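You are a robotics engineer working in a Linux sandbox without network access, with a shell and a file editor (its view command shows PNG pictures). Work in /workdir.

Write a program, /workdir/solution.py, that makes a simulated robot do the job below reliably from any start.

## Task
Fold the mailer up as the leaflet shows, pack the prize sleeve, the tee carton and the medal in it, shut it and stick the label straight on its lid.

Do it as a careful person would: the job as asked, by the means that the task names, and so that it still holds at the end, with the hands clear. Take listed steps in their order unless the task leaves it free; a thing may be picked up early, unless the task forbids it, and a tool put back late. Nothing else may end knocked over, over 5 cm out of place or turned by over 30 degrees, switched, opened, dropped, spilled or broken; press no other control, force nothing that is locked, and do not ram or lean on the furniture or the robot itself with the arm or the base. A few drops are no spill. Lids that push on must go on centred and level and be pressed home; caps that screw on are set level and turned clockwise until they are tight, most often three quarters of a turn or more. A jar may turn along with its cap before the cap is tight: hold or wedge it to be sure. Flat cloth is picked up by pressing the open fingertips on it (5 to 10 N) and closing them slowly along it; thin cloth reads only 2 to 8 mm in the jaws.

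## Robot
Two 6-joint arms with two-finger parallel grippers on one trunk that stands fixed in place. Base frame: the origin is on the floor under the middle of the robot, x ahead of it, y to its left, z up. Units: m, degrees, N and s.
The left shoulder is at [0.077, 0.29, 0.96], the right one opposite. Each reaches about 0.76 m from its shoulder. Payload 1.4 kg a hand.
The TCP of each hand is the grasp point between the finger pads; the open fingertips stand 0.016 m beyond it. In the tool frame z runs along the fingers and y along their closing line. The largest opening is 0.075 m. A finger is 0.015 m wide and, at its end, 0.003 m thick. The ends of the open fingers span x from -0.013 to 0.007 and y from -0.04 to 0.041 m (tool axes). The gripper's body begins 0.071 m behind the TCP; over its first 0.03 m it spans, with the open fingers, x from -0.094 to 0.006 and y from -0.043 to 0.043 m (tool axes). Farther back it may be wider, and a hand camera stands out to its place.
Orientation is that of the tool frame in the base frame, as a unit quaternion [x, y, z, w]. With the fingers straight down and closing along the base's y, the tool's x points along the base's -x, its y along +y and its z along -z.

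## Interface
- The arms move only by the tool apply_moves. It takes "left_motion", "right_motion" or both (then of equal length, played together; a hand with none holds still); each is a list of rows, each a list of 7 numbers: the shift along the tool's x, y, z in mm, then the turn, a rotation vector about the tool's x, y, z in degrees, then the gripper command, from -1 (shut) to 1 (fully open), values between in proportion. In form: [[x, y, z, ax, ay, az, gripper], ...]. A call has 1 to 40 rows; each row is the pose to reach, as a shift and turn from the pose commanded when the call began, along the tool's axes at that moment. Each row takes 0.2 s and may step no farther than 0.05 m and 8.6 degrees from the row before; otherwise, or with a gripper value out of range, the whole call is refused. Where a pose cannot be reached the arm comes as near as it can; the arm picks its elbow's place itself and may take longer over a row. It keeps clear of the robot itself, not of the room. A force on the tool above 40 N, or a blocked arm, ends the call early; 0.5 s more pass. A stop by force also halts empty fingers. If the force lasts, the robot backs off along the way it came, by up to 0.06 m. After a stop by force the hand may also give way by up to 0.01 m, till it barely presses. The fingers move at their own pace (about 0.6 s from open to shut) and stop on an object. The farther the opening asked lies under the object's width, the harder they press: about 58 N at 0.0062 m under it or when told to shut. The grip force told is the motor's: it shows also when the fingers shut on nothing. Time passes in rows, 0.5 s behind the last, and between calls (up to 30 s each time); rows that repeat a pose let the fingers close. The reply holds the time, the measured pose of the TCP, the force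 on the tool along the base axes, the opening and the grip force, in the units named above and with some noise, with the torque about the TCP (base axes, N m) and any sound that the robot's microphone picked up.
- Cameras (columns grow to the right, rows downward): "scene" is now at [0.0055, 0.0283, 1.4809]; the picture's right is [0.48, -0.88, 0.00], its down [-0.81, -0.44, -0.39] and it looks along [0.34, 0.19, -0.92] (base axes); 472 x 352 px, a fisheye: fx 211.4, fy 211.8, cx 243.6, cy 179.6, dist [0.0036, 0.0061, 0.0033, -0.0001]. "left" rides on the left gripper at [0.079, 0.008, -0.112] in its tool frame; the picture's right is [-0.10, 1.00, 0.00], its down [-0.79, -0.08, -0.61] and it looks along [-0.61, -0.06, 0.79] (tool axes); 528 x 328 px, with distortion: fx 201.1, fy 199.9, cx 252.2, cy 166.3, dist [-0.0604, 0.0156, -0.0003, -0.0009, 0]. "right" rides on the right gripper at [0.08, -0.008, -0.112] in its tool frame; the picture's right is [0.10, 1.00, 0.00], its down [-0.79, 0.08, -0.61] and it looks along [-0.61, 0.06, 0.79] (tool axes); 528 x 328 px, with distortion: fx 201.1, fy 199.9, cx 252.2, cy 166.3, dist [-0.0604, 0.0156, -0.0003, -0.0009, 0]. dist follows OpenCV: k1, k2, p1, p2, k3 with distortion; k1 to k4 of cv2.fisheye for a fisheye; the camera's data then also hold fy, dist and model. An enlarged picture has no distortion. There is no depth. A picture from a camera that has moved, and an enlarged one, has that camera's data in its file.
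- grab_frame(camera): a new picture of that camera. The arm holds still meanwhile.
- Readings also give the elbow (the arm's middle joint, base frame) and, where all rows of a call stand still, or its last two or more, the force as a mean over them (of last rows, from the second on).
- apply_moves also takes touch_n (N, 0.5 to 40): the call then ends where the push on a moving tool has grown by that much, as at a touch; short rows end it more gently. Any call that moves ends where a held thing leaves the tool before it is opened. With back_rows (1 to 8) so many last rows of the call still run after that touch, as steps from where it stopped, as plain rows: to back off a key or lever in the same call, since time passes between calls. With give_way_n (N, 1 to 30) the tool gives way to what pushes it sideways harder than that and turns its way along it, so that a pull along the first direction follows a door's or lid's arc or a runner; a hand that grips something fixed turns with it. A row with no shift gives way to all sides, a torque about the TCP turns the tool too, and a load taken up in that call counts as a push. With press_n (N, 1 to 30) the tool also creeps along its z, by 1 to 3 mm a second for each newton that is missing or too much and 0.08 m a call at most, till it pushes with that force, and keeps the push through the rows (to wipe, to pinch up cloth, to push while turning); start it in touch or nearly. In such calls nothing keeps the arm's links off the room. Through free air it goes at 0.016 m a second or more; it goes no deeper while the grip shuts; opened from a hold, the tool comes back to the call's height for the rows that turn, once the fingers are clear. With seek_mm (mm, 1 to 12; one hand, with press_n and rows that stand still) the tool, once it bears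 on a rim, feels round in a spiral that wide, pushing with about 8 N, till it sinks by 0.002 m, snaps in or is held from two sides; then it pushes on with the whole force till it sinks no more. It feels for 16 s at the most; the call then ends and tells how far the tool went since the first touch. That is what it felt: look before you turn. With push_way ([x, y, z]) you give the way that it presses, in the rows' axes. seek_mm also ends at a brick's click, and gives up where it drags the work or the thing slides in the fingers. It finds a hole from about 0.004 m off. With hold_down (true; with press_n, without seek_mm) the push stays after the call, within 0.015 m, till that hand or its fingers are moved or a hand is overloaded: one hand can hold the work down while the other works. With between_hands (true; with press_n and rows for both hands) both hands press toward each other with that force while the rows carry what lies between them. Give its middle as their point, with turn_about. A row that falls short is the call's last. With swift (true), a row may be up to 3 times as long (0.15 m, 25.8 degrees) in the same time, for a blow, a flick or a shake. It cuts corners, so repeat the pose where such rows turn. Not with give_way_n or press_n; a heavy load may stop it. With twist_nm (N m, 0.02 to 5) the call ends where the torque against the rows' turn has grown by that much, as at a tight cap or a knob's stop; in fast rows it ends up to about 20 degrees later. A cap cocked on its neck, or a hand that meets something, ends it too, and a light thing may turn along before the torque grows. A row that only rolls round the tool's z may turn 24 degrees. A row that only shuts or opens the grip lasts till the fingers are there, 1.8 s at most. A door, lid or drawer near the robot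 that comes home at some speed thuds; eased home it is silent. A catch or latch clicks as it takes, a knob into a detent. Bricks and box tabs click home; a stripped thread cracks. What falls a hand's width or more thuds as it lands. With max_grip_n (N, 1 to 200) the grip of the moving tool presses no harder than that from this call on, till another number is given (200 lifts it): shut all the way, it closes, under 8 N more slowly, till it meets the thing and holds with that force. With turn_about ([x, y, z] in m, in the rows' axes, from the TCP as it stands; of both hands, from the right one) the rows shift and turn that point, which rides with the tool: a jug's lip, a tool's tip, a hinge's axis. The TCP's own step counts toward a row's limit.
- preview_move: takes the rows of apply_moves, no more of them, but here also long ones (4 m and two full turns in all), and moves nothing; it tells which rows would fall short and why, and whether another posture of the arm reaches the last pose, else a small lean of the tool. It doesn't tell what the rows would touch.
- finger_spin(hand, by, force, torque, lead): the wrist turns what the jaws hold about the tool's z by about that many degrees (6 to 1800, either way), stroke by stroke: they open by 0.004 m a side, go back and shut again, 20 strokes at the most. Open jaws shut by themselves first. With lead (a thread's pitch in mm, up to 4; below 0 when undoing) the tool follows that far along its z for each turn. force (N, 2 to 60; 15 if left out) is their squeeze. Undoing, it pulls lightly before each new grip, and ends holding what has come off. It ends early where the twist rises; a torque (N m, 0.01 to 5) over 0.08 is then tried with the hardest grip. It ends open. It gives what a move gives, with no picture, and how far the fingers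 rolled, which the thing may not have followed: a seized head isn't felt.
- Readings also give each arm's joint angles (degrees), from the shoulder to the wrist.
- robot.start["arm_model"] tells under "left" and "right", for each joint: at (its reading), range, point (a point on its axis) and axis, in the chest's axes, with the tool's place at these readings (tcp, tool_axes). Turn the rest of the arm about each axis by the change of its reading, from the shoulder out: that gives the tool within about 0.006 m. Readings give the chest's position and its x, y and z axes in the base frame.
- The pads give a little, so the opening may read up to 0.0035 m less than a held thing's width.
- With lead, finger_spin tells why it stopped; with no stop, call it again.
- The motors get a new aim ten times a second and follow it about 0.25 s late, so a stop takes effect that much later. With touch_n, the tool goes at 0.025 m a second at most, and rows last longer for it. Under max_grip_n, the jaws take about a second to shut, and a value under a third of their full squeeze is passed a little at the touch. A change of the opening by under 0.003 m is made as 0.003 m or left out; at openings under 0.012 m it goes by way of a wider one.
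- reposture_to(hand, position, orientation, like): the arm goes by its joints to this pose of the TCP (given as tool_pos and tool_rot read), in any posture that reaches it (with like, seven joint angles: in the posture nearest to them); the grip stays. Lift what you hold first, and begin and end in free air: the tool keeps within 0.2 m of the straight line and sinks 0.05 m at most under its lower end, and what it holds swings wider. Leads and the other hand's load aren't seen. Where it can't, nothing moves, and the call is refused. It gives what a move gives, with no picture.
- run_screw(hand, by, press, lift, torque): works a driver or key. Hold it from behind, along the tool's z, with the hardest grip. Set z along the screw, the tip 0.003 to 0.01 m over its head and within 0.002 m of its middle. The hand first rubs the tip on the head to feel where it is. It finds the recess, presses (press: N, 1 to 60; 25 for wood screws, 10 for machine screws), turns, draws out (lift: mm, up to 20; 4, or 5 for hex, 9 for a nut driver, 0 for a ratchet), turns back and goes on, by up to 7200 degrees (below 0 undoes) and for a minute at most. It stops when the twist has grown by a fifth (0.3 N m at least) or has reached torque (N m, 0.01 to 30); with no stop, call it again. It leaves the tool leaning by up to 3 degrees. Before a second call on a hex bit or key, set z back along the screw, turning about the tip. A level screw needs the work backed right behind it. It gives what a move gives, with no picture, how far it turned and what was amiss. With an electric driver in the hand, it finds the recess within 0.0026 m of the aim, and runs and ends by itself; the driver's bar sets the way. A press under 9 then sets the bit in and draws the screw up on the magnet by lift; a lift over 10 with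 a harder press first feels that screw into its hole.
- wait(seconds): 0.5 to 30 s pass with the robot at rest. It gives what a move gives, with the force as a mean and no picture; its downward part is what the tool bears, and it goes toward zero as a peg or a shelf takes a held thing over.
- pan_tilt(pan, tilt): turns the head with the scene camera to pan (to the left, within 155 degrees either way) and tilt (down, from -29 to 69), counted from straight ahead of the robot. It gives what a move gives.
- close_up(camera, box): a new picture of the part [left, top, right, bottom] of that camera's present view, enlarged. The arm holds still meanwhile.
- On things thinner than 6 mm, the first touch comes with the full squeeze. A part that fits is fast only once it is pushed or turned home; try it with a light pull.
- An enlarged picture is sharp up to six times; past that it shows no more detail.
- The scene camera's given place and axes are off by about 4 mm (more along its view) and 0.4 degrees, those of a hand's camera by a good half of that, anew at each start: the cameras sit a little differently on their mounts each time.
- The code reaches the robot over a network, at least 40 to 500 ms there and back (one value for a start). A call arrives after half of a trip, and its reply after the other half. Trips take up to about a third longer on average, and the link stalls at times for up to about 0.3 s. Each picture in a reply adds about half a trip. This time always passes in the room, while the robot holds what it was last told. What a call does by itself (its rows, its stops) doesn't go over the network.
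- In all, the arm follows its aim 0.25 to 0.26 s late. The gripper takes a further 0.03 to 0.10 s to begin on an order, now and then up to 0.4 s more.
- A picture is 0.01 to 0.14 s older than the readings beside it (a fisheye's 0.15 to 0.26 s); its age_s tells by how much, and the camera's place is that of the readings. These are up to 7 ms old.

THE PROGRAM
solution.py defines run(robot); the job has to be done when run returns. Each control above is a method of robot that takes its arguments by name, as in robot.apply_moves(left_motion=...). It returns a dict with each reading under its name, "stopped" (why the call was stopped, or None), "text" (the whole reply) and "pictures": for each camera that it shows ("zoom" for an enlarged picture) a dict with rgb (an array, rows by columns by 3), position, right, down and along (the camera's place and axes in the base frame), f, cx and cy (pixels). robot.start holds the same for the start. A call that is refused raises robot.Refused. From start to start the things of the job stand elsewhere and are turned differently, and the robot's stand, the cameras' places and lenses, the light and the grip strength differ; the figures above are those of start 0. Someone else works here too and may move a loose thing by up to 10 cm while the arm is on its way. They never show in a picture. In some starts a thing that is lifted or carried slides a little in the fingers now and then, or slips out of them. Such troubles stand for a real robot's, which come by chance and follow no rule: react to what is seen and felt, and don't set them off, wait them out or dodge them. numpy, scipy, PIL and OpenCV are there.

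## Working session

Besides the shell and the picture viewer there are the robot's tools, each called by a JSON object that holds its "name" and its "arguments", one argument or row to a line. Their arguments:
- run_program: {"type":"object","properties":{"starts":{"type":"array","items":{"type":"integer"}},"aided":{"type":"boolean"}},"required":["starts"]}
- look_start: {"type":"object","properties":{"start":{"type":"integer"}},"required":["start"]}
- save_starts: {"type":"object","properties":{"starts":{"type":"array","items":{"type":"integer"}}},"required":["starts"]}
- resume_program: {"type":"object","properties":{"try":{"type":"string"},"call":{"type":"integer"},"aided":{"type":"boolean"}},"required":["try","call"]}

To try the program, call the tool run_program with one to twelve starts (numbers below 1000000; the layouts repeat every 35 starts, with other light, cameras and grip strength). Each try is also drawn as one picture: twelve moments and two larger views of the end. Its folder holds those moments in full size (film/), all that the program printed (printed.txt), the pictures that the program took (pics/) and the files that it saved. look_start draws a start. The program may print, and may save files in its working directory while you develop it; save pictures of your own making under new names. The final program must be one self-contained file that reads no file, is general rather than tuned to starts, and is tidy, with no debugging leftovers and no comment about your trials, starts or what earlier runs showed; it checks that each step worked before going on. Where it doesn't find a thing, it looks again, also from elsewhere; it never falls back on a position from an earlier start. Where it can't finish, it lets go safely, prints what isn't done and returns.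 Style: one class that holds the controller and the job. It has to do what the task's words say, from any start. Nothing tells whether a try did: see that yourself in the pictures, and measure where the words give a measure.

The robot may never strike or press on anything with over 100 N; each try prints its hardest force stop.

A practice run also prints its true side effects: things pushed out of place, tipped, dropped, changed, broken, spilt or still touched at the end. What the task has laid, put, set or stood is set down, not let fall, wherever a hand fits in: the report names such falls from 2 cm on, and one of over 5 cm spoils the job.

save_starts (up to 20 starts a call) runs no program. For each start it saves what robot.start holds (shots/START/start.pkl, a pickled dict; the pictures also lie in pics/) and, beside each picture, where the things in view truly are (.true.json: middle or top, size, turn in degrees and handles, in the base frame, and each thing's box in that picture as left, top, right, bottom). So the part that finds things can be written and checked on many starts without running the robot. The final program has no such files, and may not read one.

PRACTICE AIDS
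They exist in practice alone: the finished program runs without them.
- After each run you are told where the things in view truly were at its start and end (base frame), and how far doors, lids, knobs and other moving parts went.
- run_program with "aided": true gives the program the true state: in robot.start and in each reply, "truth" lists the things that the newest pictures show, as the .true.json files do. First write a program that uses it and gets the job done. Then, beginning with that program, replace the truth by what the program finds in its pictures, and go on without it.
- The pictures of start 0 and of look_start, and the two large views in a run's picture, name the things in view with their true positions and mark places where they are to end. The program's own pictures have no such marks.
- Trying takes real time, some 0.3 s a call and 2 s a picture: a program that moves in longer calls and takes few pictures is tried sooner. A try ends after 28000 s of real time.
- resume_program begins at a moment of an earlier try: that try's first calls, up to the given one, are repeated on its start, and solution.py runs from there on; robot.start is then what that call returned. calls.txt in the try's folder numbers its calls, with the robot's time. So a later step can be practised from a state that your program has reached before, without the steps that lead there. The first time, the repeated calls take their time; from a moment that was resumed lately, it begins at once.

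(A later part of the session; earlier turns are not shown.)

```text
retry 447 folding the right wing : the right wing fold did not stay
retry 463 folding the right wing : the right wing fold did not stay
retry 479 folding the right wing : the right wing fold did not stay
halt at 14

start 12: the program ran to its end; ended at 888 s after 371 calls; force stops 1, the hardest at 42 N; side effects: none; picture: runs/074_start12/film.png
truly, at the start (base frame, m): mailer middle [0.384, 0.056, 0.741], turned -91.0 degrees; prize sleeve middle [0.609, 0.286, 0.761], turned -170.0 degrees; mailer inside top [0.388, 0.056, 0.743], turned -91.0 degrees; tee carton middle [0.455, 0.383, 0.749], turned 111.0 degrees; medal middle [0.355, -0.209, 0.749], turned -172.0 degrees; label middle [0.602, -0.17, 0.804], turned -97.0 degrees; mailer right front ear middle [0.307, -0.044, 0.741], turned to -0.0 degrees (shut 90.0, open 0.0); mailer right outer wall middle [0.383, -0.056, 0.741], turned to -0.0 degrees (shut 90.0, open 0.0); mailer right wall top middle [0.383, -0.088, 0.741], turned to -0.0 degrees (shut 90.0, open 0.0); mailer front wall middle [0.307, 0.057, 0.741], turned to 0.0 degrees (shut 90.0, open 0.0); mailer right inner wall middle [0.382, -0.119, 0.741], turned to -0.0 degrees (shut 90.0, open 0.0); mailer right back ear middle [0.459, -0.046, 0.741], turned to 0.0 degrees (shut 90.0, open 0.0); mailer left front ear middle [0.309, 0.158, 0.741], turned to -0.0 degrees (shut 90.0, open 0.0); mailer back wall middle [0.462, 0.055, 0.741], turned to -0.0 degrees (shut 90.0, open 0.0); mailer left outer wall middle [0.385, 0.168, 0.741], turned to -0.0 degrees (shut 90.0, open 0.0); mailer right lid wing middle [0.537, -0.038, 0.741], turned to 0.0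 degrees (shut 90.0, open 0.0)
truly, at the end (base frame, m): mailer middle [0.41, 0.037, 0.741], turned -93.0 degrees; prize sleeve middle [0.6, 0.401, 0.761], turned -180.0 degrees; mailer inside top [0.414, 0.037, 0.743], turned -93.0 degrees; tee carton middle [0.377, 0.439, 0.749], turned 150.0 degrees; medal middle [0.343, -0.306, 0.749], turned -150.0 degrees; label middle [0.602, -0.17, 0.804], turned -97.0 degrees; mailer left inner wall middle [0.416, 0.145, 0.815], turned to 12.9 degrees (shut 90.0, open 0.0); mailer left wall top middle [0.417, 0.158, 0.787], turned to 56.9 degrees (shut 90.0, open 0.0); mailer left front ear middle [0.386, 0.12, 0.769], turned to 85.2 degrees (shut 90.0, open 0.0); mailer left outer wall middle [0.416, 0.14, 0.763], turned to 47.1 degrees (shut 90.0, open 0.0); mailer right inner wall middle [0.4, -0.137, 0.743], turned to 0.1 degrees (shut 90.0, open 0.0); mailer left lid wing middle [0.484, 0.126, 0.844], turned to -5.7 degrees (shut 90.0, open 0.0); mailer left back ear middle [0.447, 0.118, 0.772], turned to 80.7 degrees (shut 90.0, open 0.0)
truly, parts that move: mailer right front ear turns from 90 (shut) to 0 (open) degrees: -0 at the start, -25.8 to 144.6 on the way, 84.8 at the end; mailer right outer wall turns from 90 (shut) to 0 (open) degrees: -0 at the start, -3.2 to 0.8 on the way, 0.7 at the end; mailer right wall top turns from 90 (shut) to 0 (open) degrees: -0 at the start, -0.2 to 1.3 on the way, -0.1 at the end; mailer front wall turns from 90 (shut) to 0 (open) degrees: 0 at the start, 0 to 147.3 on the way, 88.4 at the end; mailer right inner wall turns from 90 (shut) to 0 (open) degrees: -0 at the start, -0.1 to 1.5 on the way, 0.1 at the end; mailer right back ear turns from 90 (shut) to 0 (open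) degrees: 0 at the start, -1.3 to 137.5 on the way, 73.8 at the end; mailer left front ear turns from 90 (shut) to 0 (open) degrees: -0 at the start, -25.8 to 144.6 on the way, 85.2 at the end; mailer back wall turns from 90 (shut) to 0 (open) degrees: -0 at the start, -0 to 138 on the way, 80.8 at the end
retry 303 folding the left side wall : the left outer and left inner fold did not stay
retry 309 folding the left side wall : the mailer was moved
retry 343 folding the left side wall : a move was cut short (stopped in row 21 (left hand): the force on the tool passe
retry 371 folding the left side wall : the left hand holds 0.0 mm instead of 9 mm
Gave up folding the left side wall: the left hand holds 0.0 mm instead of 9 mm. Not done: folding the left side wall, folding the right side wall, packing the sleeve, packing the tee carton, packing the medal, folding the left wing, folding the right wing, folding the flap, shutting the lid, laying the label on, pressing the label down.

start 21: the program ran to its end; ended at 481 s after 188 calls; force stops 0; side effects: none; picture: runs/074_start21/film.png
truly, at the start (base frame, m): mailer middle [0.458, -0.062, 0.741], turned -129.0 degrees; prize sleeve middle [0.539, 0.241, 0.761], turned -96.0 degrees; mailer inside top [0.461, -0.065, 0.743], turned -129.0 degrees; tee carton middle [0.639, 0.233, 0.749], turned 119.0 degrees; medal middle [0.442, -0.421, 0.749], turned 148.0 degrees; label middle [0.638, -0.351, 0.804], turned -92.0 degrees; mailer right wall top middle [0.368, -0.174, 0.741], turned to -0.0 degrees (shut 90.0, open 0.0); mailer right inner wall middle [0.348, -0.198, 0.741], turned to -0.0 degrees (shut 90.0, open 0.0); mailer right outer wall middle [0.388, -0.149, 0.741],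 turned to -0.0 degrees (shut 90.0, open 0.0); mailer right front ear middle [0.335, -0.093, 0.741], turned to -0.0 degrees (shut 90.0, open 0.0); mailer right back ear middle [0.454, -0.189, 0.741], turned to 0.0 degrees (shut 90.0, open 0.0); mailer front wall middle [0.398, -0.014, 0.741], turned to 0.0 degrees (shut 90.0, open 0.0); mailer left front ear middle [0.462, 0.064, 0.741], turned to -0.0 degrees (shut 90.0, open 0.0); mailer back wall middle [0.518, -0.111, 0.741], turned to -0.0 degrees (shut 90.0, open 0.0); mailer right lid wing middle [0.519, -0.23, 0.741], turned to 0.0 degrees (shut 90.0, open 0.0); mailer left outer wall middle [0.528, 0.025, 0.741], turned to -0.0 degrees (shut 90.0, open 0.0)
truly, at the end (base frame, m): mailer middle [0.444, 0.088, 0.742], turned -47.0 degrees; prize sleeve middle [0.616, 0.406, 0.761], turned -30.0 degrees; mailer inside top [0.447, 0.091, 0.743], turned -47.0 degrees; tee carton middle [0.495, 0.462, 0.749], turned 150.0 degrees; medal middle [0.442, -0.421, 0.749], turned 148.0 degrees; label middle [0.638, -0.351, 0.804], turned -92.0 degrees; mailer left inner wall middle [0.324, 0.216, 0.742], turned to -0.0 degrees (shut 90.0, open 0.0); mailer left wall top middle [0.346, 0.193, 0.742], turned to 0.1 degrees (shut 90.0, open 0.0); mailer left back ear middle [0.43, 0.214, 0.742], turned to 0.1 degrees (shut 90.0, open 0.0); mailer left outer wall middle [0.367, 0.17, 0.742], turned to -0.0 degrees (shut 90.0, open 0.0); mailer left lid wing middle [0.493, 0.26, 0.742], turned to 0.0 degrees (shut 90.0, open 0.0); mailer left front ear middle [0.32, 0.11, 0.747], turned to 0.1 degrees (shut 90.0, open 0.0)
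truly, parts that move: mailer right wall top turns from 90 (shut) to 0 (open) degrees: -0 at the start, -0 to 0.4 on the way, 0.4 at the end; mailer right inner wall turns from 90 (shut) to 0 (open) degrees: -0 at the start, -0 to -0 on the way, 0 at the end; mailer right outer wall turns from 90 (shut) to 0 (open) degrees: -0 at the start, -0 to -0 on the way, -0 at the end; mailer right front ear turns from 90 (shut) to 0 (open) degrees: -0 at the start, -0 to -0 on the way, 0 at the end; mailer right back ear turns from 90 (shut) to 0 (open) degrees: 0 at the start, 0 to 0 on the way, 0 at the end; mailer front wall turns from 90 (shut) to 0 (open) degrees: 0 at the start, 0 to 37.6 on the way, 11.1 at the end; mailer left front ear turns from 90 (shut) to 0 (open) degrees: -0 at the start, -0 to 0.1 on the way, 0.1 at the end; mailer back wall turns from 90 (shut) to 0 (open) degrees: -0 at the start, -0 to -0 on the way, -0 at the end
retry 142 folding the front wall : a move was cut short (out of reach)
retry 156 folding the front wall : a move was cut short (out of reach)
retry 174 folding the front wall : a move was cut short (out of reach)
retry 188 folding the front wall : a move was cut short (out of reach)
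Gave up folding the front wall: a move was cut short (out of reach). Not done: folding the front wall, bending a back ear, folding the back wall, folding the left ears, folding the right ears, folding the left side wall, folding the right side wall, packing the sleeve, packing the tee carton, packing the medal, folding the left wing, folding the right wing, folding the flap, shutting the lid, laying the label on, pressing the label down.

start 28: the program ran to its end; ended at 423 s after 196 calls; force stops 0; side effects: none; picture: runs/074_start28/film.png
truly, at the start (base frame, m): mailer middle [0.448, 0.033, 0.741], turned -75.0 degrees; prize sleeve middle [0.767, 0.338, 0.761], turned 171.0 degrees; mailer inside top [0.452, 0.034, 0.743], turned -75.0 degrees; tee carton middle [0.507, 0.377, 0.749], turned -82.0 degrees; medal middle [0.521, -0.267, 0.749], turned 23.0 degrees; label middle [0.566, -0.138, 0.804], turned -104.0 degrees; mailer left front ear middle [0.349, 0.111, 0.741], turned to -0.0 degrees (shut 90.0, open 0.0); mailer left wall top middle [0.412, 0.172, 0.741], turned to -0.0 degrees (shut 90.0, open 0.0); mailer left inner wall middle [0.404, 0.202, 0.741], turned to -0.0 degrees (shut 90.0, open 0.0); mailer left outer wall middle [0.42, 0.141, 0.741], turned to -0.0 degrees (shut 90.0, open 0.0); mailer front wall middle [0.374, 0.013, 0.741], turned to 0.0 degrees (shut 90.0, open 0.0); mailer left back ear middle [0.496, 0.15, 0.741], turned to 0.0 degrees (shut 90.0, open 0.0); mailer back wall middle [0.523, 0.053, 0.741], turned to -0.0 degrees (shut 90.0, open 0.0); mailer right front ear middle [0.401, -0.084, 0.741], turned to -0.0 degrees (shut 90.0, open 0.0); mailer left lid wing middle [0.573, 0.162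, 0.741], turned to 0.0 degrees (shut 90.0, open 0.0); mailer right outer wall middle [0.477, -0.075, 0.741], turned to -0.0 degrees (shut 90.0, open 0.0)
truly, at the end (base frame, m): mailer middle [0.44, 0.1, 0.742], turned -47.0 degrees; prize sleeve middle [0.624, 0.446, 0.761], turned 150.0 degrees; mailer inside top [0.443, 0.103, 0.743], turned -47.0 degrees; tee carton middle [0.443, 0.462, 0.749], turned -29.0 degrees; medal middle [0.521, -0.267, 0.749], turned 23.0 degrees; label middle [0.614, -0.297, 0.741], turned 32.0 degrees; mailer left inner wall middle [0.321, 0.228, 0.741], turned to -0.0 degrees (shut 90.0, open 0.0); mailer left wall top middle [0.342, 0.206, 0.742], turned to 0.0 degrees (shut 90.0, open 0.0); mailer left back ear middle [0.427, 0.226, 0.742], turned to 0.1 degrees (shut 90.0, open 0.0); mailer left outer wall middle [0.364, 0.182, 0.742], turned to 0.0 degrees (shut 90.0, open 0.0); mailer left lid wing middle [0.489, 0.273, 0.742], turned to 0.0 degrees (shut 90.0, open 0.0); mailer left front ear middle [0.316, 0.123, 0.749], turned to 0.0 degrees (shut 90.0, open 0.0)
truly, parts that move: mailer left front ear turns from 90 (shut) to 0 (open) degrees: -0 at the start, -0 to -0 on the way, 0 at the end; mailer left wall top turns from 90 (shut) to 0 (open) degrees: -0 at the start, -0 to -0 on the way, 0 at the end; mailer left inner wall turns from 90 (shut) to 0 (open) degrees: -0 at the start, -0 to -0 on the way, -0 at the end; mailer left outer wall turns from 90 (shut) to 0 (open) degrees: -0 at the start, -0 to 0.1 on the way, 0 at the end; mailer front wall turns from 90 (shut) to 0 (open) degrees: 0 at the start, 0 to 41.4 on the way, 16 at the end; mailer left back ear turns from 90 (shut) to 0 (open) degrees: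 0 at the start, 0 to 0.1 on the way, 0.1 at the end; mailer back wall turns from 90 (shut) to 0 (open) degrees: -0 at the start, -0 to -0 on the way, -0 at the end; mailer right front ear turns from 90 (shut) to 0 (open) degrees: -0 at the start, -0 to 0.1 on the way, 0.1 at the end
retry 139 folding the front wall : a move was cut short (out of reach)
retry 152 folding the front wall : a move was cut short (out of reach)
retry 183 folding the front wall : a move was cut short (out of reach)
retry 196 folding the front wall : a move was cut short (out of reach)
Gave up folding the front wall: a move was cut short (out of reach). Not done: folding the front wall, bending a back ear, folding the back wall, folding the left ears, folding the right ears, folding the left side wall, folding the right side wall, packing the sleeve, packing the tee carton, packing the medal, folding the left wing, folding the right wing, folding the flap, shutting the lid, laying the label on, pressing the label down.

start 17: the program ran to its end; ended at 885 s after 370 calls; force stops 1, the hardest at 41 N; side effects: none; picture: runs/074_start17/film.png
truly, at the start (base frame, m): mailer middle [0.467, 0.063, 0.741], turned 16.0 degrees; prize sleeve middle [0.584, 0.356, 0.761], turned 58.0 degrees; mailer inside top [0.466, 0.067, 0.743], turned 16.0 degrees; tee carton middle [0.414, 0.441, 0.749], turned -123.0 degrees; medal middle [0.408, -0.268, 0.749], turned 116.0 degrees; label middle [0.508, -0.14, 0.804], turned -90.0 degrees; mailer left inner wall middle [0.299, 0.014, 0.741], turned to -0.0 degrees (shut 90.0, open 0.0); mailer left wall top middle [0.329, 0.022, 0.741], turned to -0.0 degrees (shut 90.0, open 0.0); mailer left outer wall middle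 [0.36, 0.031, 0.741], turned to -0.0 degrees (shut 90.0, open 0.0); mailer left front ear middle [0.391, -0.039, 0.741], turned to -0.0 degrees (shut 90.0, open 0.0); mailer left lid wing middle [0.335, 0.184, 0.741], turned to 0.0 degrees (shut 90.0, open 0.0); mailer left back ear middle [0.349, 0.107, 0.741], turned to 0.0 degrees (shut 90.0, open 0.0); mailer lid middle [0.424, 0.21, 0.741], turned to -0.0 degrees (shut 90.0, open 0.0); mailer tuck flap middle [0.404, 0.279, 0.741], turned to -0.0 degrees (shut 90.0, open 0.0); mailer back wall middle [0.445, 0.137, 0.741], turned to -0.0 degrees (shut 90.0, open 0.0); mailer front wall middle [0.489, -0.011, 0.741], turned to 0.0 degrees (shut 90.0, open 0.0)
truly, at the end (base frame, m): mailer middle [0.403, -0.005, 0.741], turned -91.0 degrees; prize sleeve middle [0.536, 0.455, 0.761], turned 29.0 degrees; mailer inside top [0.407, -0.005, 0.743], turned -91.0 degrees; tee carton middle [0.414, 0.441, 0.749], turned -123.0 degrees; medal middle [0.352, -0.371, 0.749], turned 150.0 degrees; label middle [0.508, -0.14, 0.804], turned -90.0 degrees; mailer right inner wall middle [0.4, -0.18, 0.742], turned to 0.1 degrees (shut 90.0, open 0.0); mailer left wall top middle [0.404, 0.113, 0.789], turned to 62.9 degrees (shut 90.0, open 0.0); mailer right wall top middle [0.4, -0.149, 0.742], turned to -0.1 degrees (shut 90.0, open 0.0); mailer left inner wall middle [0.404, 0.089, 0.808], turned to 30.2 degrees (shut 90.0, open 0.0); mailer left outer wall middle [0.404, 0.096, 0.764], turned to 51.2 degrees (shut 90.0, open 0.0); mailer left front ear middle [0.375, 0.077, 0.769], turned to 85.0 degrees (shut 90.0, open 0.0)
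truly, parts that move: mailer left inner wall turns from 90 (shut) to 0 (open) degrees: -0 at the start, -0 to 70.6 on the way, 30.2 at the end; mailer left wall top turns from 90 (shut) to 0 (open) degrees: -0 at the start, -0.2 to 100.7 on the way, 62.9 at the end; mailer left outer wall turns from 90 (shut) to 0 (open) degrees: -0 at the start, -1.2 to 90.5 on the way, 51.2 at the end; mailer left front ear turns from 90 (shut) to 0 (open) degrees: -0 at the start, -23.8 to 144.5 on the way, 85 at the end; mailer left lid wing turns from 90 (shut) to 0 (open) degrees: 0 at the start, -13.4 to 0.1 on the way, -2.5 at the end; mailer left back ear turns from 90 (shut) to 0 (open) degrees: 0 at the start, -1.8 to 137.8 on the way, 89.3 at the end; mailer lid turns from 90 (shut) to 0 (open) degrees: -0 at the start, -11 to 0.2 on the way, -0.1 at the end; mailer tuck flap turns from 90 (shut) to 0 (open) degrees: -0 at the start, -0 to -0 on the way, -0 at the end
retry 308 folding the left side wall : the left hand holds 0.0 mm instead of 9 mm
retry 336 folding the left side wall : the left hand holds 0.0 mm instead of 9 mm
retry 364 folding the left side wall : a move was cut short (stopped in row 3 (left hand): the force on the tool passed
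retry 370 folding the left side wall : the mailer was moved
Gave up folding the left side wall: the mailer was moved. Not done: folding the left side wall, folding the right side wall, packing the sleeve, packing the tee carton, packing the medal, folding the left wing, folding the right wing, folding the flap, shutting the lid, laying the label on, pressing the label down.

start 33: the program ran to its end; ended at 185 s after 93 calls; force stops 0; side effects: none; picture: runs/074_start33/film.png
truly, at the start (base frame, m): mailer middle [0.386, 0.065, 0.741], turned -110.0 degrees; prize sleeve middle [0.59, 0.218, 0.761], turned -58.0 degrees; mailer inside top [0.39, 0.063, 0.743], turned -110.0 degrees; tee carton middle [0.336, 0.38, 0.749], turned -19.0 degrees; medal middle [0.33, -0.277, 0.749], turned -27.0 degrees; label middle [0.413, -0.256, 0.804], turned -67.0 degrees; mailer left front ear middle [0.349, 0.186, 0.741], turned to -0.0 degrees (shut 90.0, open 0.0); mailer left outer wall middle [0.424, 0.17, 0.741], turned to -0.0 degrees (shut 90.0, open 0.0); mailer left wall top middle [0.435, 0.2, 0.741], turned to -0.0 degrees (shut 90.0, open 0.0); mailer left inner wall middle [0.446, 0.229, 0.741], turned to -0.0 degrees (shut 90.0, open 0.0); mailer front wall middle [0.313, 0.091, 0.741], turned to 0.0 degrees (shut 90.0, open 0.0); mailer left back ear middle [0.492, 0.134, 0.741], turned to 0.0 degrees (shut 90.0, open 0.0); mailer right inner wall middle [0.326, -0.1, 0.741], turned to -0.0 degrees (shut 90.0, open 0.0); mailer right wall top middle [0.337, -0.071, 0.741], turned to -0.0 degrees (shut 90.0, open 0.0); mailer right front ear middle [0.28, -0.004, 0.741], turned to -0.0 degrees (shut 90.0, open 0.0); mailer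 right outer wall middle [0.348, -0.041, 0.741], turned to -0.0 degrees (shut 90.0, open 0.0)
truly, at the end (base frame, m): mailer middle [0.386, 0.065, 0.741], turned -110.0 degrees; prize sleeve middle [0.59, 0.218, 0.761], turned -58.0 degrees; mailer inside top [0.39, 0.063, 0.743], turned -110.0 degrees; tee carton middle [0.336, 0.38, 0.749], turned -19.0 degrees; medal middle [0.33, -0.277, 0.749], turned -27.0 degrees; label middle [0.413, -0.256, 0.804], turned -67.0 degrees; label block middle [0.438, -0.245, 0.772], turned -67.0 degrees; mailer left front ear middle [0.349, 0.186, 0.741], turned to -0.0 degrees (shut 90.0, open 0.0); mailer left inner wall middle [0.446, 0.229, 0.741], turned to -0.0 degrees (shut 90.0, open 0.0); mailer left wall top middle [0.435, 0.2, 0.741], turned to -0.0 degrees (shut 90.0, open 0.0); mailer left outer wall middle [0.424, 0.17, 0.741], turned to -0.0 degrees (shut 90.0, open 0.0); mailer front wall middle [0.313, 0.091, 0.741], turned to 0.0 degrees (shut 90.0, open 0.0); mailer right inner wall middle [0.326, -0.1, 0.741], turned to -0.0 degrees (shut 90.0, open 0.0)
truly, parts that move: mailer left front ear turns from 90 (shut) to 0 (open) degrees: -0 at the start, -0 to -0 on the way, -0 at the end; mailer left outer wall turns from 90 (shut) to 0 (open) degrees: -0 at the start, -0 to -0 on the way, -0 at the end; mailer left wall top turns from 90 (shut) to 0 (open) degrees: -0 at the start, -0 to -0 on the way, -0 at the end; mailer left inner wall turns from 90 (shut) to 0 (open) degrees: -0 at the start, -0 to -0 on the way, -0 at the end; mailer front wall turns from 90 (shut) to 0 (open) degrees: 0 at the start, 0 to 0 on the way, 0 at the end; mailer left back ear turns from 90 (shut) to 0 (open) degrees: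 0 at the start, 0 to 0 on the way, 0 at the end; mailer right inner wall turns from 90 (shut) to 0 (open) degrees: -0 at the start, -0 to -0 on the way, -0 at the end; mailer right wall top turns from 90 (shut) to 0 (open) degrees: -0 at the start, -0 to -0 on the way, -0 at the end
retry 66 folding the front wall : the medal was moved
retry 75 folding the front wall : the medal was moved
retry 84 folding the front wall : the medal was moved
retry 93 folding the front wall : the medal was moved
Gave up folding the front wall: the medal was moved. Not done: folding the front wall, bending a back ear, folding the back wall, folding the left ears, folding the right ears, folding the left side wall, folding the right side wall, packing the sleeve, packing the tee carton, packing the medal, folding the left wing, folding the right wing, folding the flap, shutting the lid, laying the label on, pressing the label down.

start 10: the program ran to its end; ended at 589 s after 246 calls; force stops 0; side effects: none; picture: runs/074_start10/film.png
truly, at the start (base frame, m): mailer middle [0.491, 0.071, 0.741], turned 135.0 degrees; prize sleeve middle [0.613, 0.367, 0.761], turned -116.0 degrees; mailer inside top [0.488, 0.068, 0.743], turned 135.0 degrees; tee carton middle [0.44, 0.299, 0.749], turned -179.0 degrees; medal middle [0.506, -0.362, 0.749], turned -42.0 degrees; label middle [0.61, -0.3, 0.804], turned -64.0 degrees; mailer tuck flap middle [0.332, -0.089, 0.741], turned to -0.0 degrees (shut 90.0, open 0.0); mailer lid middle [0.383, -0.038, 0.741], turned to -0.0 degrees (shut 90.0, open 0.0); mailer left lid wing middle [0.448, -0.103, 0.741], turned to 0.0 degrees (shut 90.0, open 0.0); mailer right lid wing middle [0.317, 0.027, 0.741],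 turned to 0.0 degrees (shut 90.0, open 0.0); mailer back wall middle [0.436, 0.016, 0.741], turned to -0.0 degrees (shut 90.0, open 0.0); mailer left back ear middle [0.509, -0.054, 0.741], turned to 0.0 degrees (shut 90.0, open 0.0); mailer right back ear middle [0.365, 0.088, 0.741], turned to 0.0 degrees (shut 90.0, open 0.0); mailer left outer wall middle [0.57, -0.008, 0.741], turned to -0.0 degrees (shut 90.0, open 0.0); mailer right outer wall middle [0.411, 0.15, 0.741], turned to -0.0 degrees (shut 90.0, open 0.0); mailer left wall top middle [0.593, -0.03, 0.741], turned to -0.0 degrees (shut 90.0, open 0.0)
truly, at the end (base frame, m): mailer middle [0.437, 0.094, 0.742], turned -45.0 degrees; prize sleeve middle [0.607, 0.485, 0.761], turned -151.0 degrees; mailer inside top [0.44, 0.097, 0.743], turned -45.0 degrees; tee carton middle [0.444, 0.444, 0.749], turned 179.0 degrees; medal middle [0.506, -0.362, 0.749], turned -42.0 degrees; label middle [0.61, -0.3, 0.804], turned -64.0 degrees; mailer left inner wall middle [0.314, 0.219, 0.742], turned to -0.0 degrees (shut 90.0, open 0.0); mailer left wall top middle [0.336, 0.197, 0.742], turned to 0.0 degrees (shut 90.0, open 0.0); mailer left back ear middle [0.42, 0.22, 0.742], turned to 0.1 degrees (shut 90.0, open 0.0); mailer left outer wall middle [0.358, 0.174, 0.742], turned to 0.0 degrees (shut 90.0, open 0.0); mailer left lid wing middle [0.481, 0.268, 0.742], turned to 0.1 degrees (shut 90.0, open 0.0); mailer left front ear middle [0.312, 0.114, 0.747], turned to 0.1 degrees (shut 90.0, open 0.0)
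truly, parts that move: mailer tuck flap turns from 90 (shut) to 0 (open) degrees: -0 at the start, -0 to -0 on the way, 0 at the end; mailer lid turns from 90 (shut) to 0 (open) degrees: -0 at the start, -0 to -0 on the way, -0 at the end; mailer left lid wing turns from 90 (shut) to 0 (open) degrees: 0 at the start, 0 to 0.1 on the way, 0.1 at the end; mailer right lid wing turns from 90 (shut) to 0 (open) degrees: 0 at the start, 0 to 0.1 on the way, 0.1 at the end; mailer back wall turns from 90 (shut) to 0 (open) degrees: -0 at the start, -0 to -0 on the way, -0 at the end; mailer left back ear turns from 90 (shut) to 0 (open) degrees: 0 at the start, 0 to 0.1 on the way, 0.1 at the end; mailer right back ear turns from 90 (shut) to 0 (open) degrees: 0 at the start, 0 to 0.1 on the way, 0.1 at the end; mailer left outer wall turns from 90 (shut) to 0 (open) degrees: -0 at the start, -0 to 0.1 on the way, 0 at the end
retry 136 folding the front wall : the mailer could not be slid into place
retry 197 folding the front wall : a move was cut short (out of reach)
retry 228 folding the front wall : a move was cut short (out of reach)
retry 246 folding the front wall : a move was cut short (out of reach)
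Gave up folding the front wall: a move was cut short (out of reach). Not done: folding the front wall, bending a back ear, folding the back wall, folding the left ears, folding the right ears, folding the left side wall, folding the right side wall, packing the sleeve, packing the tee carton, packing the medal, folding the left wing, folding the right wing, folding the flap, shutting the lid, laying the label on, pressing the label down.

start 19: the program ran to its end; ended at 1217 s after 503 calls; force stops 1, the hardest at 40 N; side effects: pz label is still touched; picture: runs/074_start19/film.png
truly, at the start (base frame, m): mailer middle [0.334, 0.191, 0.741], turned -114.0 degrees; prize sleeve middle [0.481, 0.346, 0.761], turned 77.0 degrees; mailer inside top [0.337, 0.189, 0.743], turned -114.0 degrees; tee carton middle [0.587, 0.305, 0.749], turned 104.0 degrees; medal middle [0.32, -0.226, 0.749], turned -148.0 degrees; label middle [0.598, -0.077, 0.804], turned -112.0 degrees; mailer right inner wall middle [0.263, 0.031, 0.741], turned to -0.0 degrees (shut 90.0, open 0.0); mailer front wall middle [0.263, 0.222, 0.741], turned to 0.0 degrees (shut 90.0, open 0.0); mailer right wall top middle [0.275, 0.059, 0.741], turned to -0.0 degrees (shut 90.0, open 0.0); mailer left front ear middle [0.306, 0.314, 0.741], turned to -0.0 degrees (shut 90.0, open 0.0); mailer right outer wall middle [0.288, 0.088, 0.741], turned to -0.0 degrees (shut 90.0, open 0.0); mailer left outer wall middle [0.379, 0.293, 0.741], turned to -0.0 degrees (shut 90.0, open 0.0); mailer right back ear middle [0.362, 0.067, 0.741], turned to 0.0 degrees (shut 90.0, open 0.0); mailer left wall top middle [0.392, 0.322, 0.741], turned to -0.0 degrees (shut 90.0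, open 0.0); mailer right front ear middle [0.223, 0.129, 0.741], turned to -0.0 degrees (shut 90.0, open 0.0); mailer left inner wall middle [0.405, 0.35, 0.741], turned to -0.0 degrees (shut 90.0, open 0.0)
truly, at the end (base frame, m): tee carton middle [0.429, 0.065, 0.752], turned -174.0 degrees; label middle [0.209, 0.418, 0.945], turned -5.0 degrees; mailer left wall top middle [0.411, 0.169, 0.799], turned to 80.8 degrees (shut 90.0, open 0.0); mailer left outer wall middle [0.411, 0.173, 0.77], turned to 89.6 degrees (shut 90.0, open 0.0); mailer left inner wall middle [0.412, 0.165, 0.772], turned to 98.4 degrees (shut 90.0, open 0.0); mailer front wall middle [0.37, 0.085, 0.77], turned to 89.1 degrees (shut 90.0, open 0.0); mailer lid middle [0.42, 0.089, 0.796], turned to 91.4 degrees (shut 90.0, open 0.0)
truly, parts that move: mailer right inner wall turns from 90 (shut) to 0 (open) degrees: -0 at the start, -0.1 to 100.2 on the way, 96.1 at the end; mailer front wall turns from 90 (shut) to 0 (open) degrees: 0 at the start, 0 to 144.8 on the way, 89.1 at the end; mailer right wall top turns from 90 (shut) to 0 (open) degrees: -0 at the start, -0.2 to 97.8 on the way, 83.2 at the end; mailer left front ear turns from 90 (shut) to 0 (open) degrees: -0 at the start, -18.7 to 144.2 on the way, 89.4 at the end; mailer right outer wall turns from 90 (shut) to 0 (open) degrees: -0 at the start, -1.5 to 90.5 on the way, 89.5 at the end; mailer left outer wall turns from 90 (shut) to 0 (open) degrees: -0 at the start, -1.1 to 90.5 on the way, 89.6 at the end; mailer right back ear turns from 90 (shut) to 0 (open) degrees: 0 at the start, -1.3 to 137.3 on the way, 89.4 at the end; mailer left wall top turns from 90 (shut) to 0 (open) degrees: -0 at the start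, -0.3 to 98.5 on the way, 80.8 at the end
retry 78 folding the front wall : the tee carton was moved
retry 283 folding the left side wall : a move was cut short (stopped in row 13 (left hand): the force on the tool passe
retry 487 laying the label on : a move was cut short (out of reach)
retry 496 laying the label on : the label was not found
retry 503 laying the label on : the label was not found
halt at 17

start 26: the program ran to its end; ended at 837 s after 374 calls; force stops 0; side effects: none; picture: runs/074_start26/film.png
truly, at the start (base frame, m): mailer middle [0.493, 0.099, 0.741], turned 55.0 degrees; prize sleeve middle [0.476, 0.328, 0.761], turned -128.0 degrees; mailer inside top [0.489, 0.101, 0.743], turned 55.0 degrees; tee carton middle [0.322, 0.353, 0.749], turned -156.0 degrees; medal middle [0.46, -0.233, 0.749], turned 72.0 degrees; label middle [0.595, -0.072, 0.804], turned -79.0 degrees; mailer tuck flap middle [0.309, 0.23, 0.741], turned to -0.0 degrees (shut 90.0, open 0.0); mailer lid middle [0.368, 0.188, 0.741], turned to -0.0 degrees (shut 90.0, open 0.0); mailer right lid wing middle [0.421, 0.264, 0.741], turned to 0.0 degrees (shut 90.0, open 0.0); mailer left lid wing middle [0.314, 0.113, 0.741], turned to 0.0 degrees (shut 90.0, open 0.0); mailer back wall middle [0.429, 0.144, 0.741], turned to -0.0 degrees (shut 90.0, open 0.0); mailer right back ear middle [0.489, 0.226, 0.741], turned to 0.0 degrees (shut 90.0, open 0.0); mailer left back ear middle [0.372, 0.061, 0.741], turned to 0.0 degrees (shut 90.0, open 0.0); mailer right outer wall middle [0.557, 0.19, 0.741], turned to -0.0 degrees (shut 90.0, open 0.0); mailer left outer wall middle [0.428, 0.008, 0.741], turned to -0.0 degrees (shut 90.0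, open 0.0); mailer right wall top middle [0.576, 0.216, 0.741], turned to -0.0 degrees (shut 90.0, open 0.0)
truly, at the end (base frame, m): mailer middle [0.375, 0.057, 0.742], turned -86.0 degrees; prize sleeve middle [0.473, 0.498, 0.761], turned -150.0 degrees; mailer inside top [0.379, 0.057, 0.743], turned -86.0 degrees; tee carton middle [0.334, 0.456, 0.749], turned -150.0 degrees; medal middle [0.449, -0.302, 0.749], turned 60.0 degrees; label middle [0.25, -0.502, 0.974], turned 175.0 degrees; mailer left inner wall middle [0.363, 0.231, 0.742], turned to 0.2 degrees (shut 90.0, open 0.0); mailer left wall top middle [0.365, 0.2, 0.742], turned to 0.5 degrees (shut 90.0, open 0.0); mailer left front ear middle [0.333, 0.136, 0.773], turned to 84.7 degrees (shut 90.0, open 0.0); mailer left outer wall middle [0.367, 0.168, 0.741], turned to -0.0 degrees (shut 90.0, open 0.0); mailer left lid wing middle [0.453, 0.155, 0.84], turned to -2.0 degrees (shut 90.0, open 0.0); mailer left back ear middle [0.407, 0.142, 0.774], turned to 80.6 degrees (shut 90.0, open 0.0); mailer right inner wall middle [0.387, -0.118, 0.742], turned to 0.2 degrees (shut 90.0, open 0.0)
truly, parts that move: mailer tuck flap turns from 90 (shut) to 0 (open) degrees: -0 at the start, -0 to 0.1 on the way, 0.1 at the end; mailer lid turns from 90 (shut) to 0 (open) degrees: -0 at the start, -11.7 to 0.2 on the way, -0.6 at the end; mailer right lid wing turns from 90 (shut) to 0 (open) degrees: 0 at the start, 0 to 0.7 on the way, 0.7 at the end; mailer left lid wing turns from 90 (shut) to 0 (open) degrees: 0 at the start, -13.6 to 0.5 on the way, -2 at the end; mailer back wall turns from 90 (shut) to 0 (open) degrees: -0 at the start, -0 to 137.4 on the way, 70.7 at the end; mailer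 right back ear turns from 90 (shut) to 0 (open) degrees: 0 at the start, -1.3 to 136.9 on the way, 79.3 at the end; mailer left back ear turns from 90 (shut) to 0 (open) degrees: 0 at the start, -1.7 to 137.9 on the way, 80.6 at the end; mailer right outer wall turns from 90 (shut) to 0 (open) degrees: -0 at the start, -0.4 to 0.8 on the way, -0 at the end
retry 166 folding the front wall : a move was cut short (out of reach)
retry 316 folding the left side wall : a move was cut short (out of reach)
retry 336 folding the left side wall : a move was cut short (out of reach)
retry 355 folding the left side wall : a move was cut short (out of reach)
retry 374 folding the left side wall : a move was cut short (out of reach)
halt at 8

start 5: the program ran to its end; ended at 836 s after 355 calls; force stops 1, the hardest at 40 N; side effects: none; picture: runs/074_start5/film.png
truly, at the start (base frame, m): mailer middle [0.444, -0.029, 0.741], turned -118.0 degrees; prize sleeve middle [0.468, 0.28, 0.761], turned 95.0 degrees; mailer inside top [0.447, -0.03, 0.743], turned -118.0 degrees; tee carton middle [0.581, 0.204, 0.749], turned 141.0 degrees; medal middle [0.439, -0.367, 0.749], turned 32.0 degrees; label middle [0.519, -0.357, 0.804], turned -74.0 degrees; mailer left front ear middle [0.423, 0.096, 0.741], turned to -0.0 degrees (shut 90.0, open 0.0); mailer front wall middle [0.375, 0.007, 0.741], turned to 0.0 degrees (shut 90.0, open 0.0); mailer left outer wall middle [0.496, 0.071, 0.741], turned to -0.0 degrees (shut 90.0, open 0.0); mailer right front ear middle [0.329, -0.083, 0.741], turned to -0.0 degrees (shut 90.0, open 0.0); mailer left wall top middle [0.511, 0.099, 0.741], turned to -0.0 degrees (shut 90.0, open 0.0); mailer left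 inner wall middle [0.525, 0.126, 0.741], turned to -0.0 degrees (shut 90.0, open 0.0); mailer right outer wall middle [0.391, -0.128, 0.741], turned to -0.0 degrees (shut 90.0, open 0.0); mailer left back ear middle [0.558, 0.026, 0.741], turned to 0.0 degrees (shut 90.0, open 0.0); mailer back wall middle [0.512, -0.065, 0.741], turned to -0.0 degrees (shut 90.0, open 0.0); mailer right wall top middle [0.377, -0.156, 0.741], turned to -0.0 degrees (shut 90.0, open 0.0)
truly, at the end (base frame, m): mailer middle [0.394, 0.052, 0.741], turned -84.0 degrees; prize sleeve middle [0.576, 0.382, 0.761], turned 150.0 degrees; mailer inside top [0.398, 0.053, 0.743], turned -84.0 degrees; tee carton middle [0.456, 0.441, 0.749], turned 150.0 degrees; medal middle [0.439, -0.367, 0.749], turned 32.0 degrees; label middle [0.519, -0.357, 0.804], turned -74.0 degrees; mailer left inner wall middle [0.383, 0.157, 0.816], turned to 12.1 degrees (shut 90.0, open 0.0); mailer left wall top middle [0.382, 0.171, 0.788], turned to 57.5 degrees (shut 90.0, open 0.0); label block middle [0.546, -0.349, 0.772], turned -74.0 degrees; mailer left lid wing middle [0.452, 0.151, 0.844], turned to -0.2 degrees (shut 90.0, open 0.0); mailer left outer wall middle [0.384, 0.154, 0.763], turned to 49.4 degrees (shut 90.0, open 0.0); mailer left front ear middle [0.357, 0.13, 0.77], turned to 85.0 degrees (shut 90.0, open 0.0); mailer left back ear middle [0.418, 0.139, 0.772], turned to 80.5 degrees (shut 90.0, open 0.0); mailer right inner wall middle [0.412, -0.122, 0.742], turned to 0.1 degrees (shut 90.0, open 0.0)
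truly, parts that move: mailer left front ear turns from 90 (shut) to 0 (open) degrees: -0 at the start, -26.1 to 144.5 on the way, 85 at the end; mailer front wall turns from 90 (shut) to 0 (open) degrees: 0 at the start, 0 to 147.4 on the way, 87.1 at the end; mailer left outer wall turns from 90 (shut) to 0 (open) degrees: -0 at the start, -1.3 to 90.5 on the way, 49.4 at the end; mailer right front ear turns from 90 (shut) to 0 (open) degrees: -0 at the start, -26.1 to 144.2 on the way, 84.5 at the end; mailer left wall top turns from 90 (shut) to 0 (open) degrees: -0 at the start, -0.2 to 100.8 on the way, 57.5 at the end; mailer left inner wall turns from 90 (shut) to 0 (open) degrees: -0 at the start, -0 to 28.2 on the way, 12.1 at the end; mailer right outer wall turns from 90 (shut) to 0 (open) degrees: -0 at the start, -3 to 1.4 on the way, 0.6 at the end; mailer left back ear turns from 90 (shut) to 0 (open) degrees: 0 at the start, -1.3 to 137.1 on the way, 80.5 at the end
retry 137 folding the front wall : a move was cut short (out of reach)
retry 317 folding the left side wall : the left outer and left inner fold did not stay
retry 323 folding the left side wall : the mailer was moved
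retry 349 folding the left side wall : a move was cut short (stopped in row 17 (left hand): the force on the tool passe
retry 355 folding the left side wall : the mailer was moved
halt at 8
```

```bash
cd /workdir; dev/keep '074*'; grep -h END runs/074*/log.txt | tr '\n' ' '; echo; grep -h " ! " runs/074*/log.txt | sed -E 's/^\[[0-9]+ [0-9]+s\] +! //; s/row [0-9]+//g; s/; short by.*//; s/hand out of reach, approached as far as the arm can://; s/fold_//; s/[0-9.]+ N.*//' | cut -c1-150 | sort | uniq -c | sort -rn | head -48
```

```text
812
[439 1071s] END real 3357 cpu 92 [246 588s] END real 1282 cpu 59 [371 888s] END real 2651 cpu 79 [370 884s] END real 2530 cpu 80 [503 1211s] END real 3847 cpu 97 [188 480s] END real 1041 cpu 53 [374 837s] END real 2721 cpu 84 [196 422s] END real 983 cpu 48 [413 1028s] END real 3274 cpu 94 [93 184s] END real 411 cpu 43 [355 836s] END real 2413 cpu 76 [479 1172s] END real 3706 cpu 87 
     23 let_go>release>draw_off left   (: the arm would meet the other arm
     23 front>lift>approach>travel left   (: the arm would meet the other arm
     10 side>lift>pinch>move left   (: the arm would meet the robot's body
      6 side>move stopped in  (left hand): the held thing left the tool; the commanded pose is now the measured one
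      5 let_go>release>draw_off right   (: the arm would meet the other arm
      5 lay_label>move left   (: joint 6 at its end (1 is at the shoulder)
      4 side>move stopped in  (left hand): the force on the tool passed its limit at 
      4 side>move heard: click
      2 side>move stopped in  (right hand): the held thing left the tool; the commanded pose is now the measured one
      2 let_go>release>park>travel right   (: joint 4 at its end (1 is at the shoulder)
      1 side>lift>move stopped in  (left hand): the force on the tool passed its limit at 
      1 side>clamp>move stopped in  (left hand): the held thing left the tool; the commanded pose is now the measured one
      1 side>clamp>move stopped in  (left hand): the force on the tool passed its limit at 
      1 side>clamp>move heard: click
      1 let_go>release>park>travel left   (: the arm would meet the other arm
```

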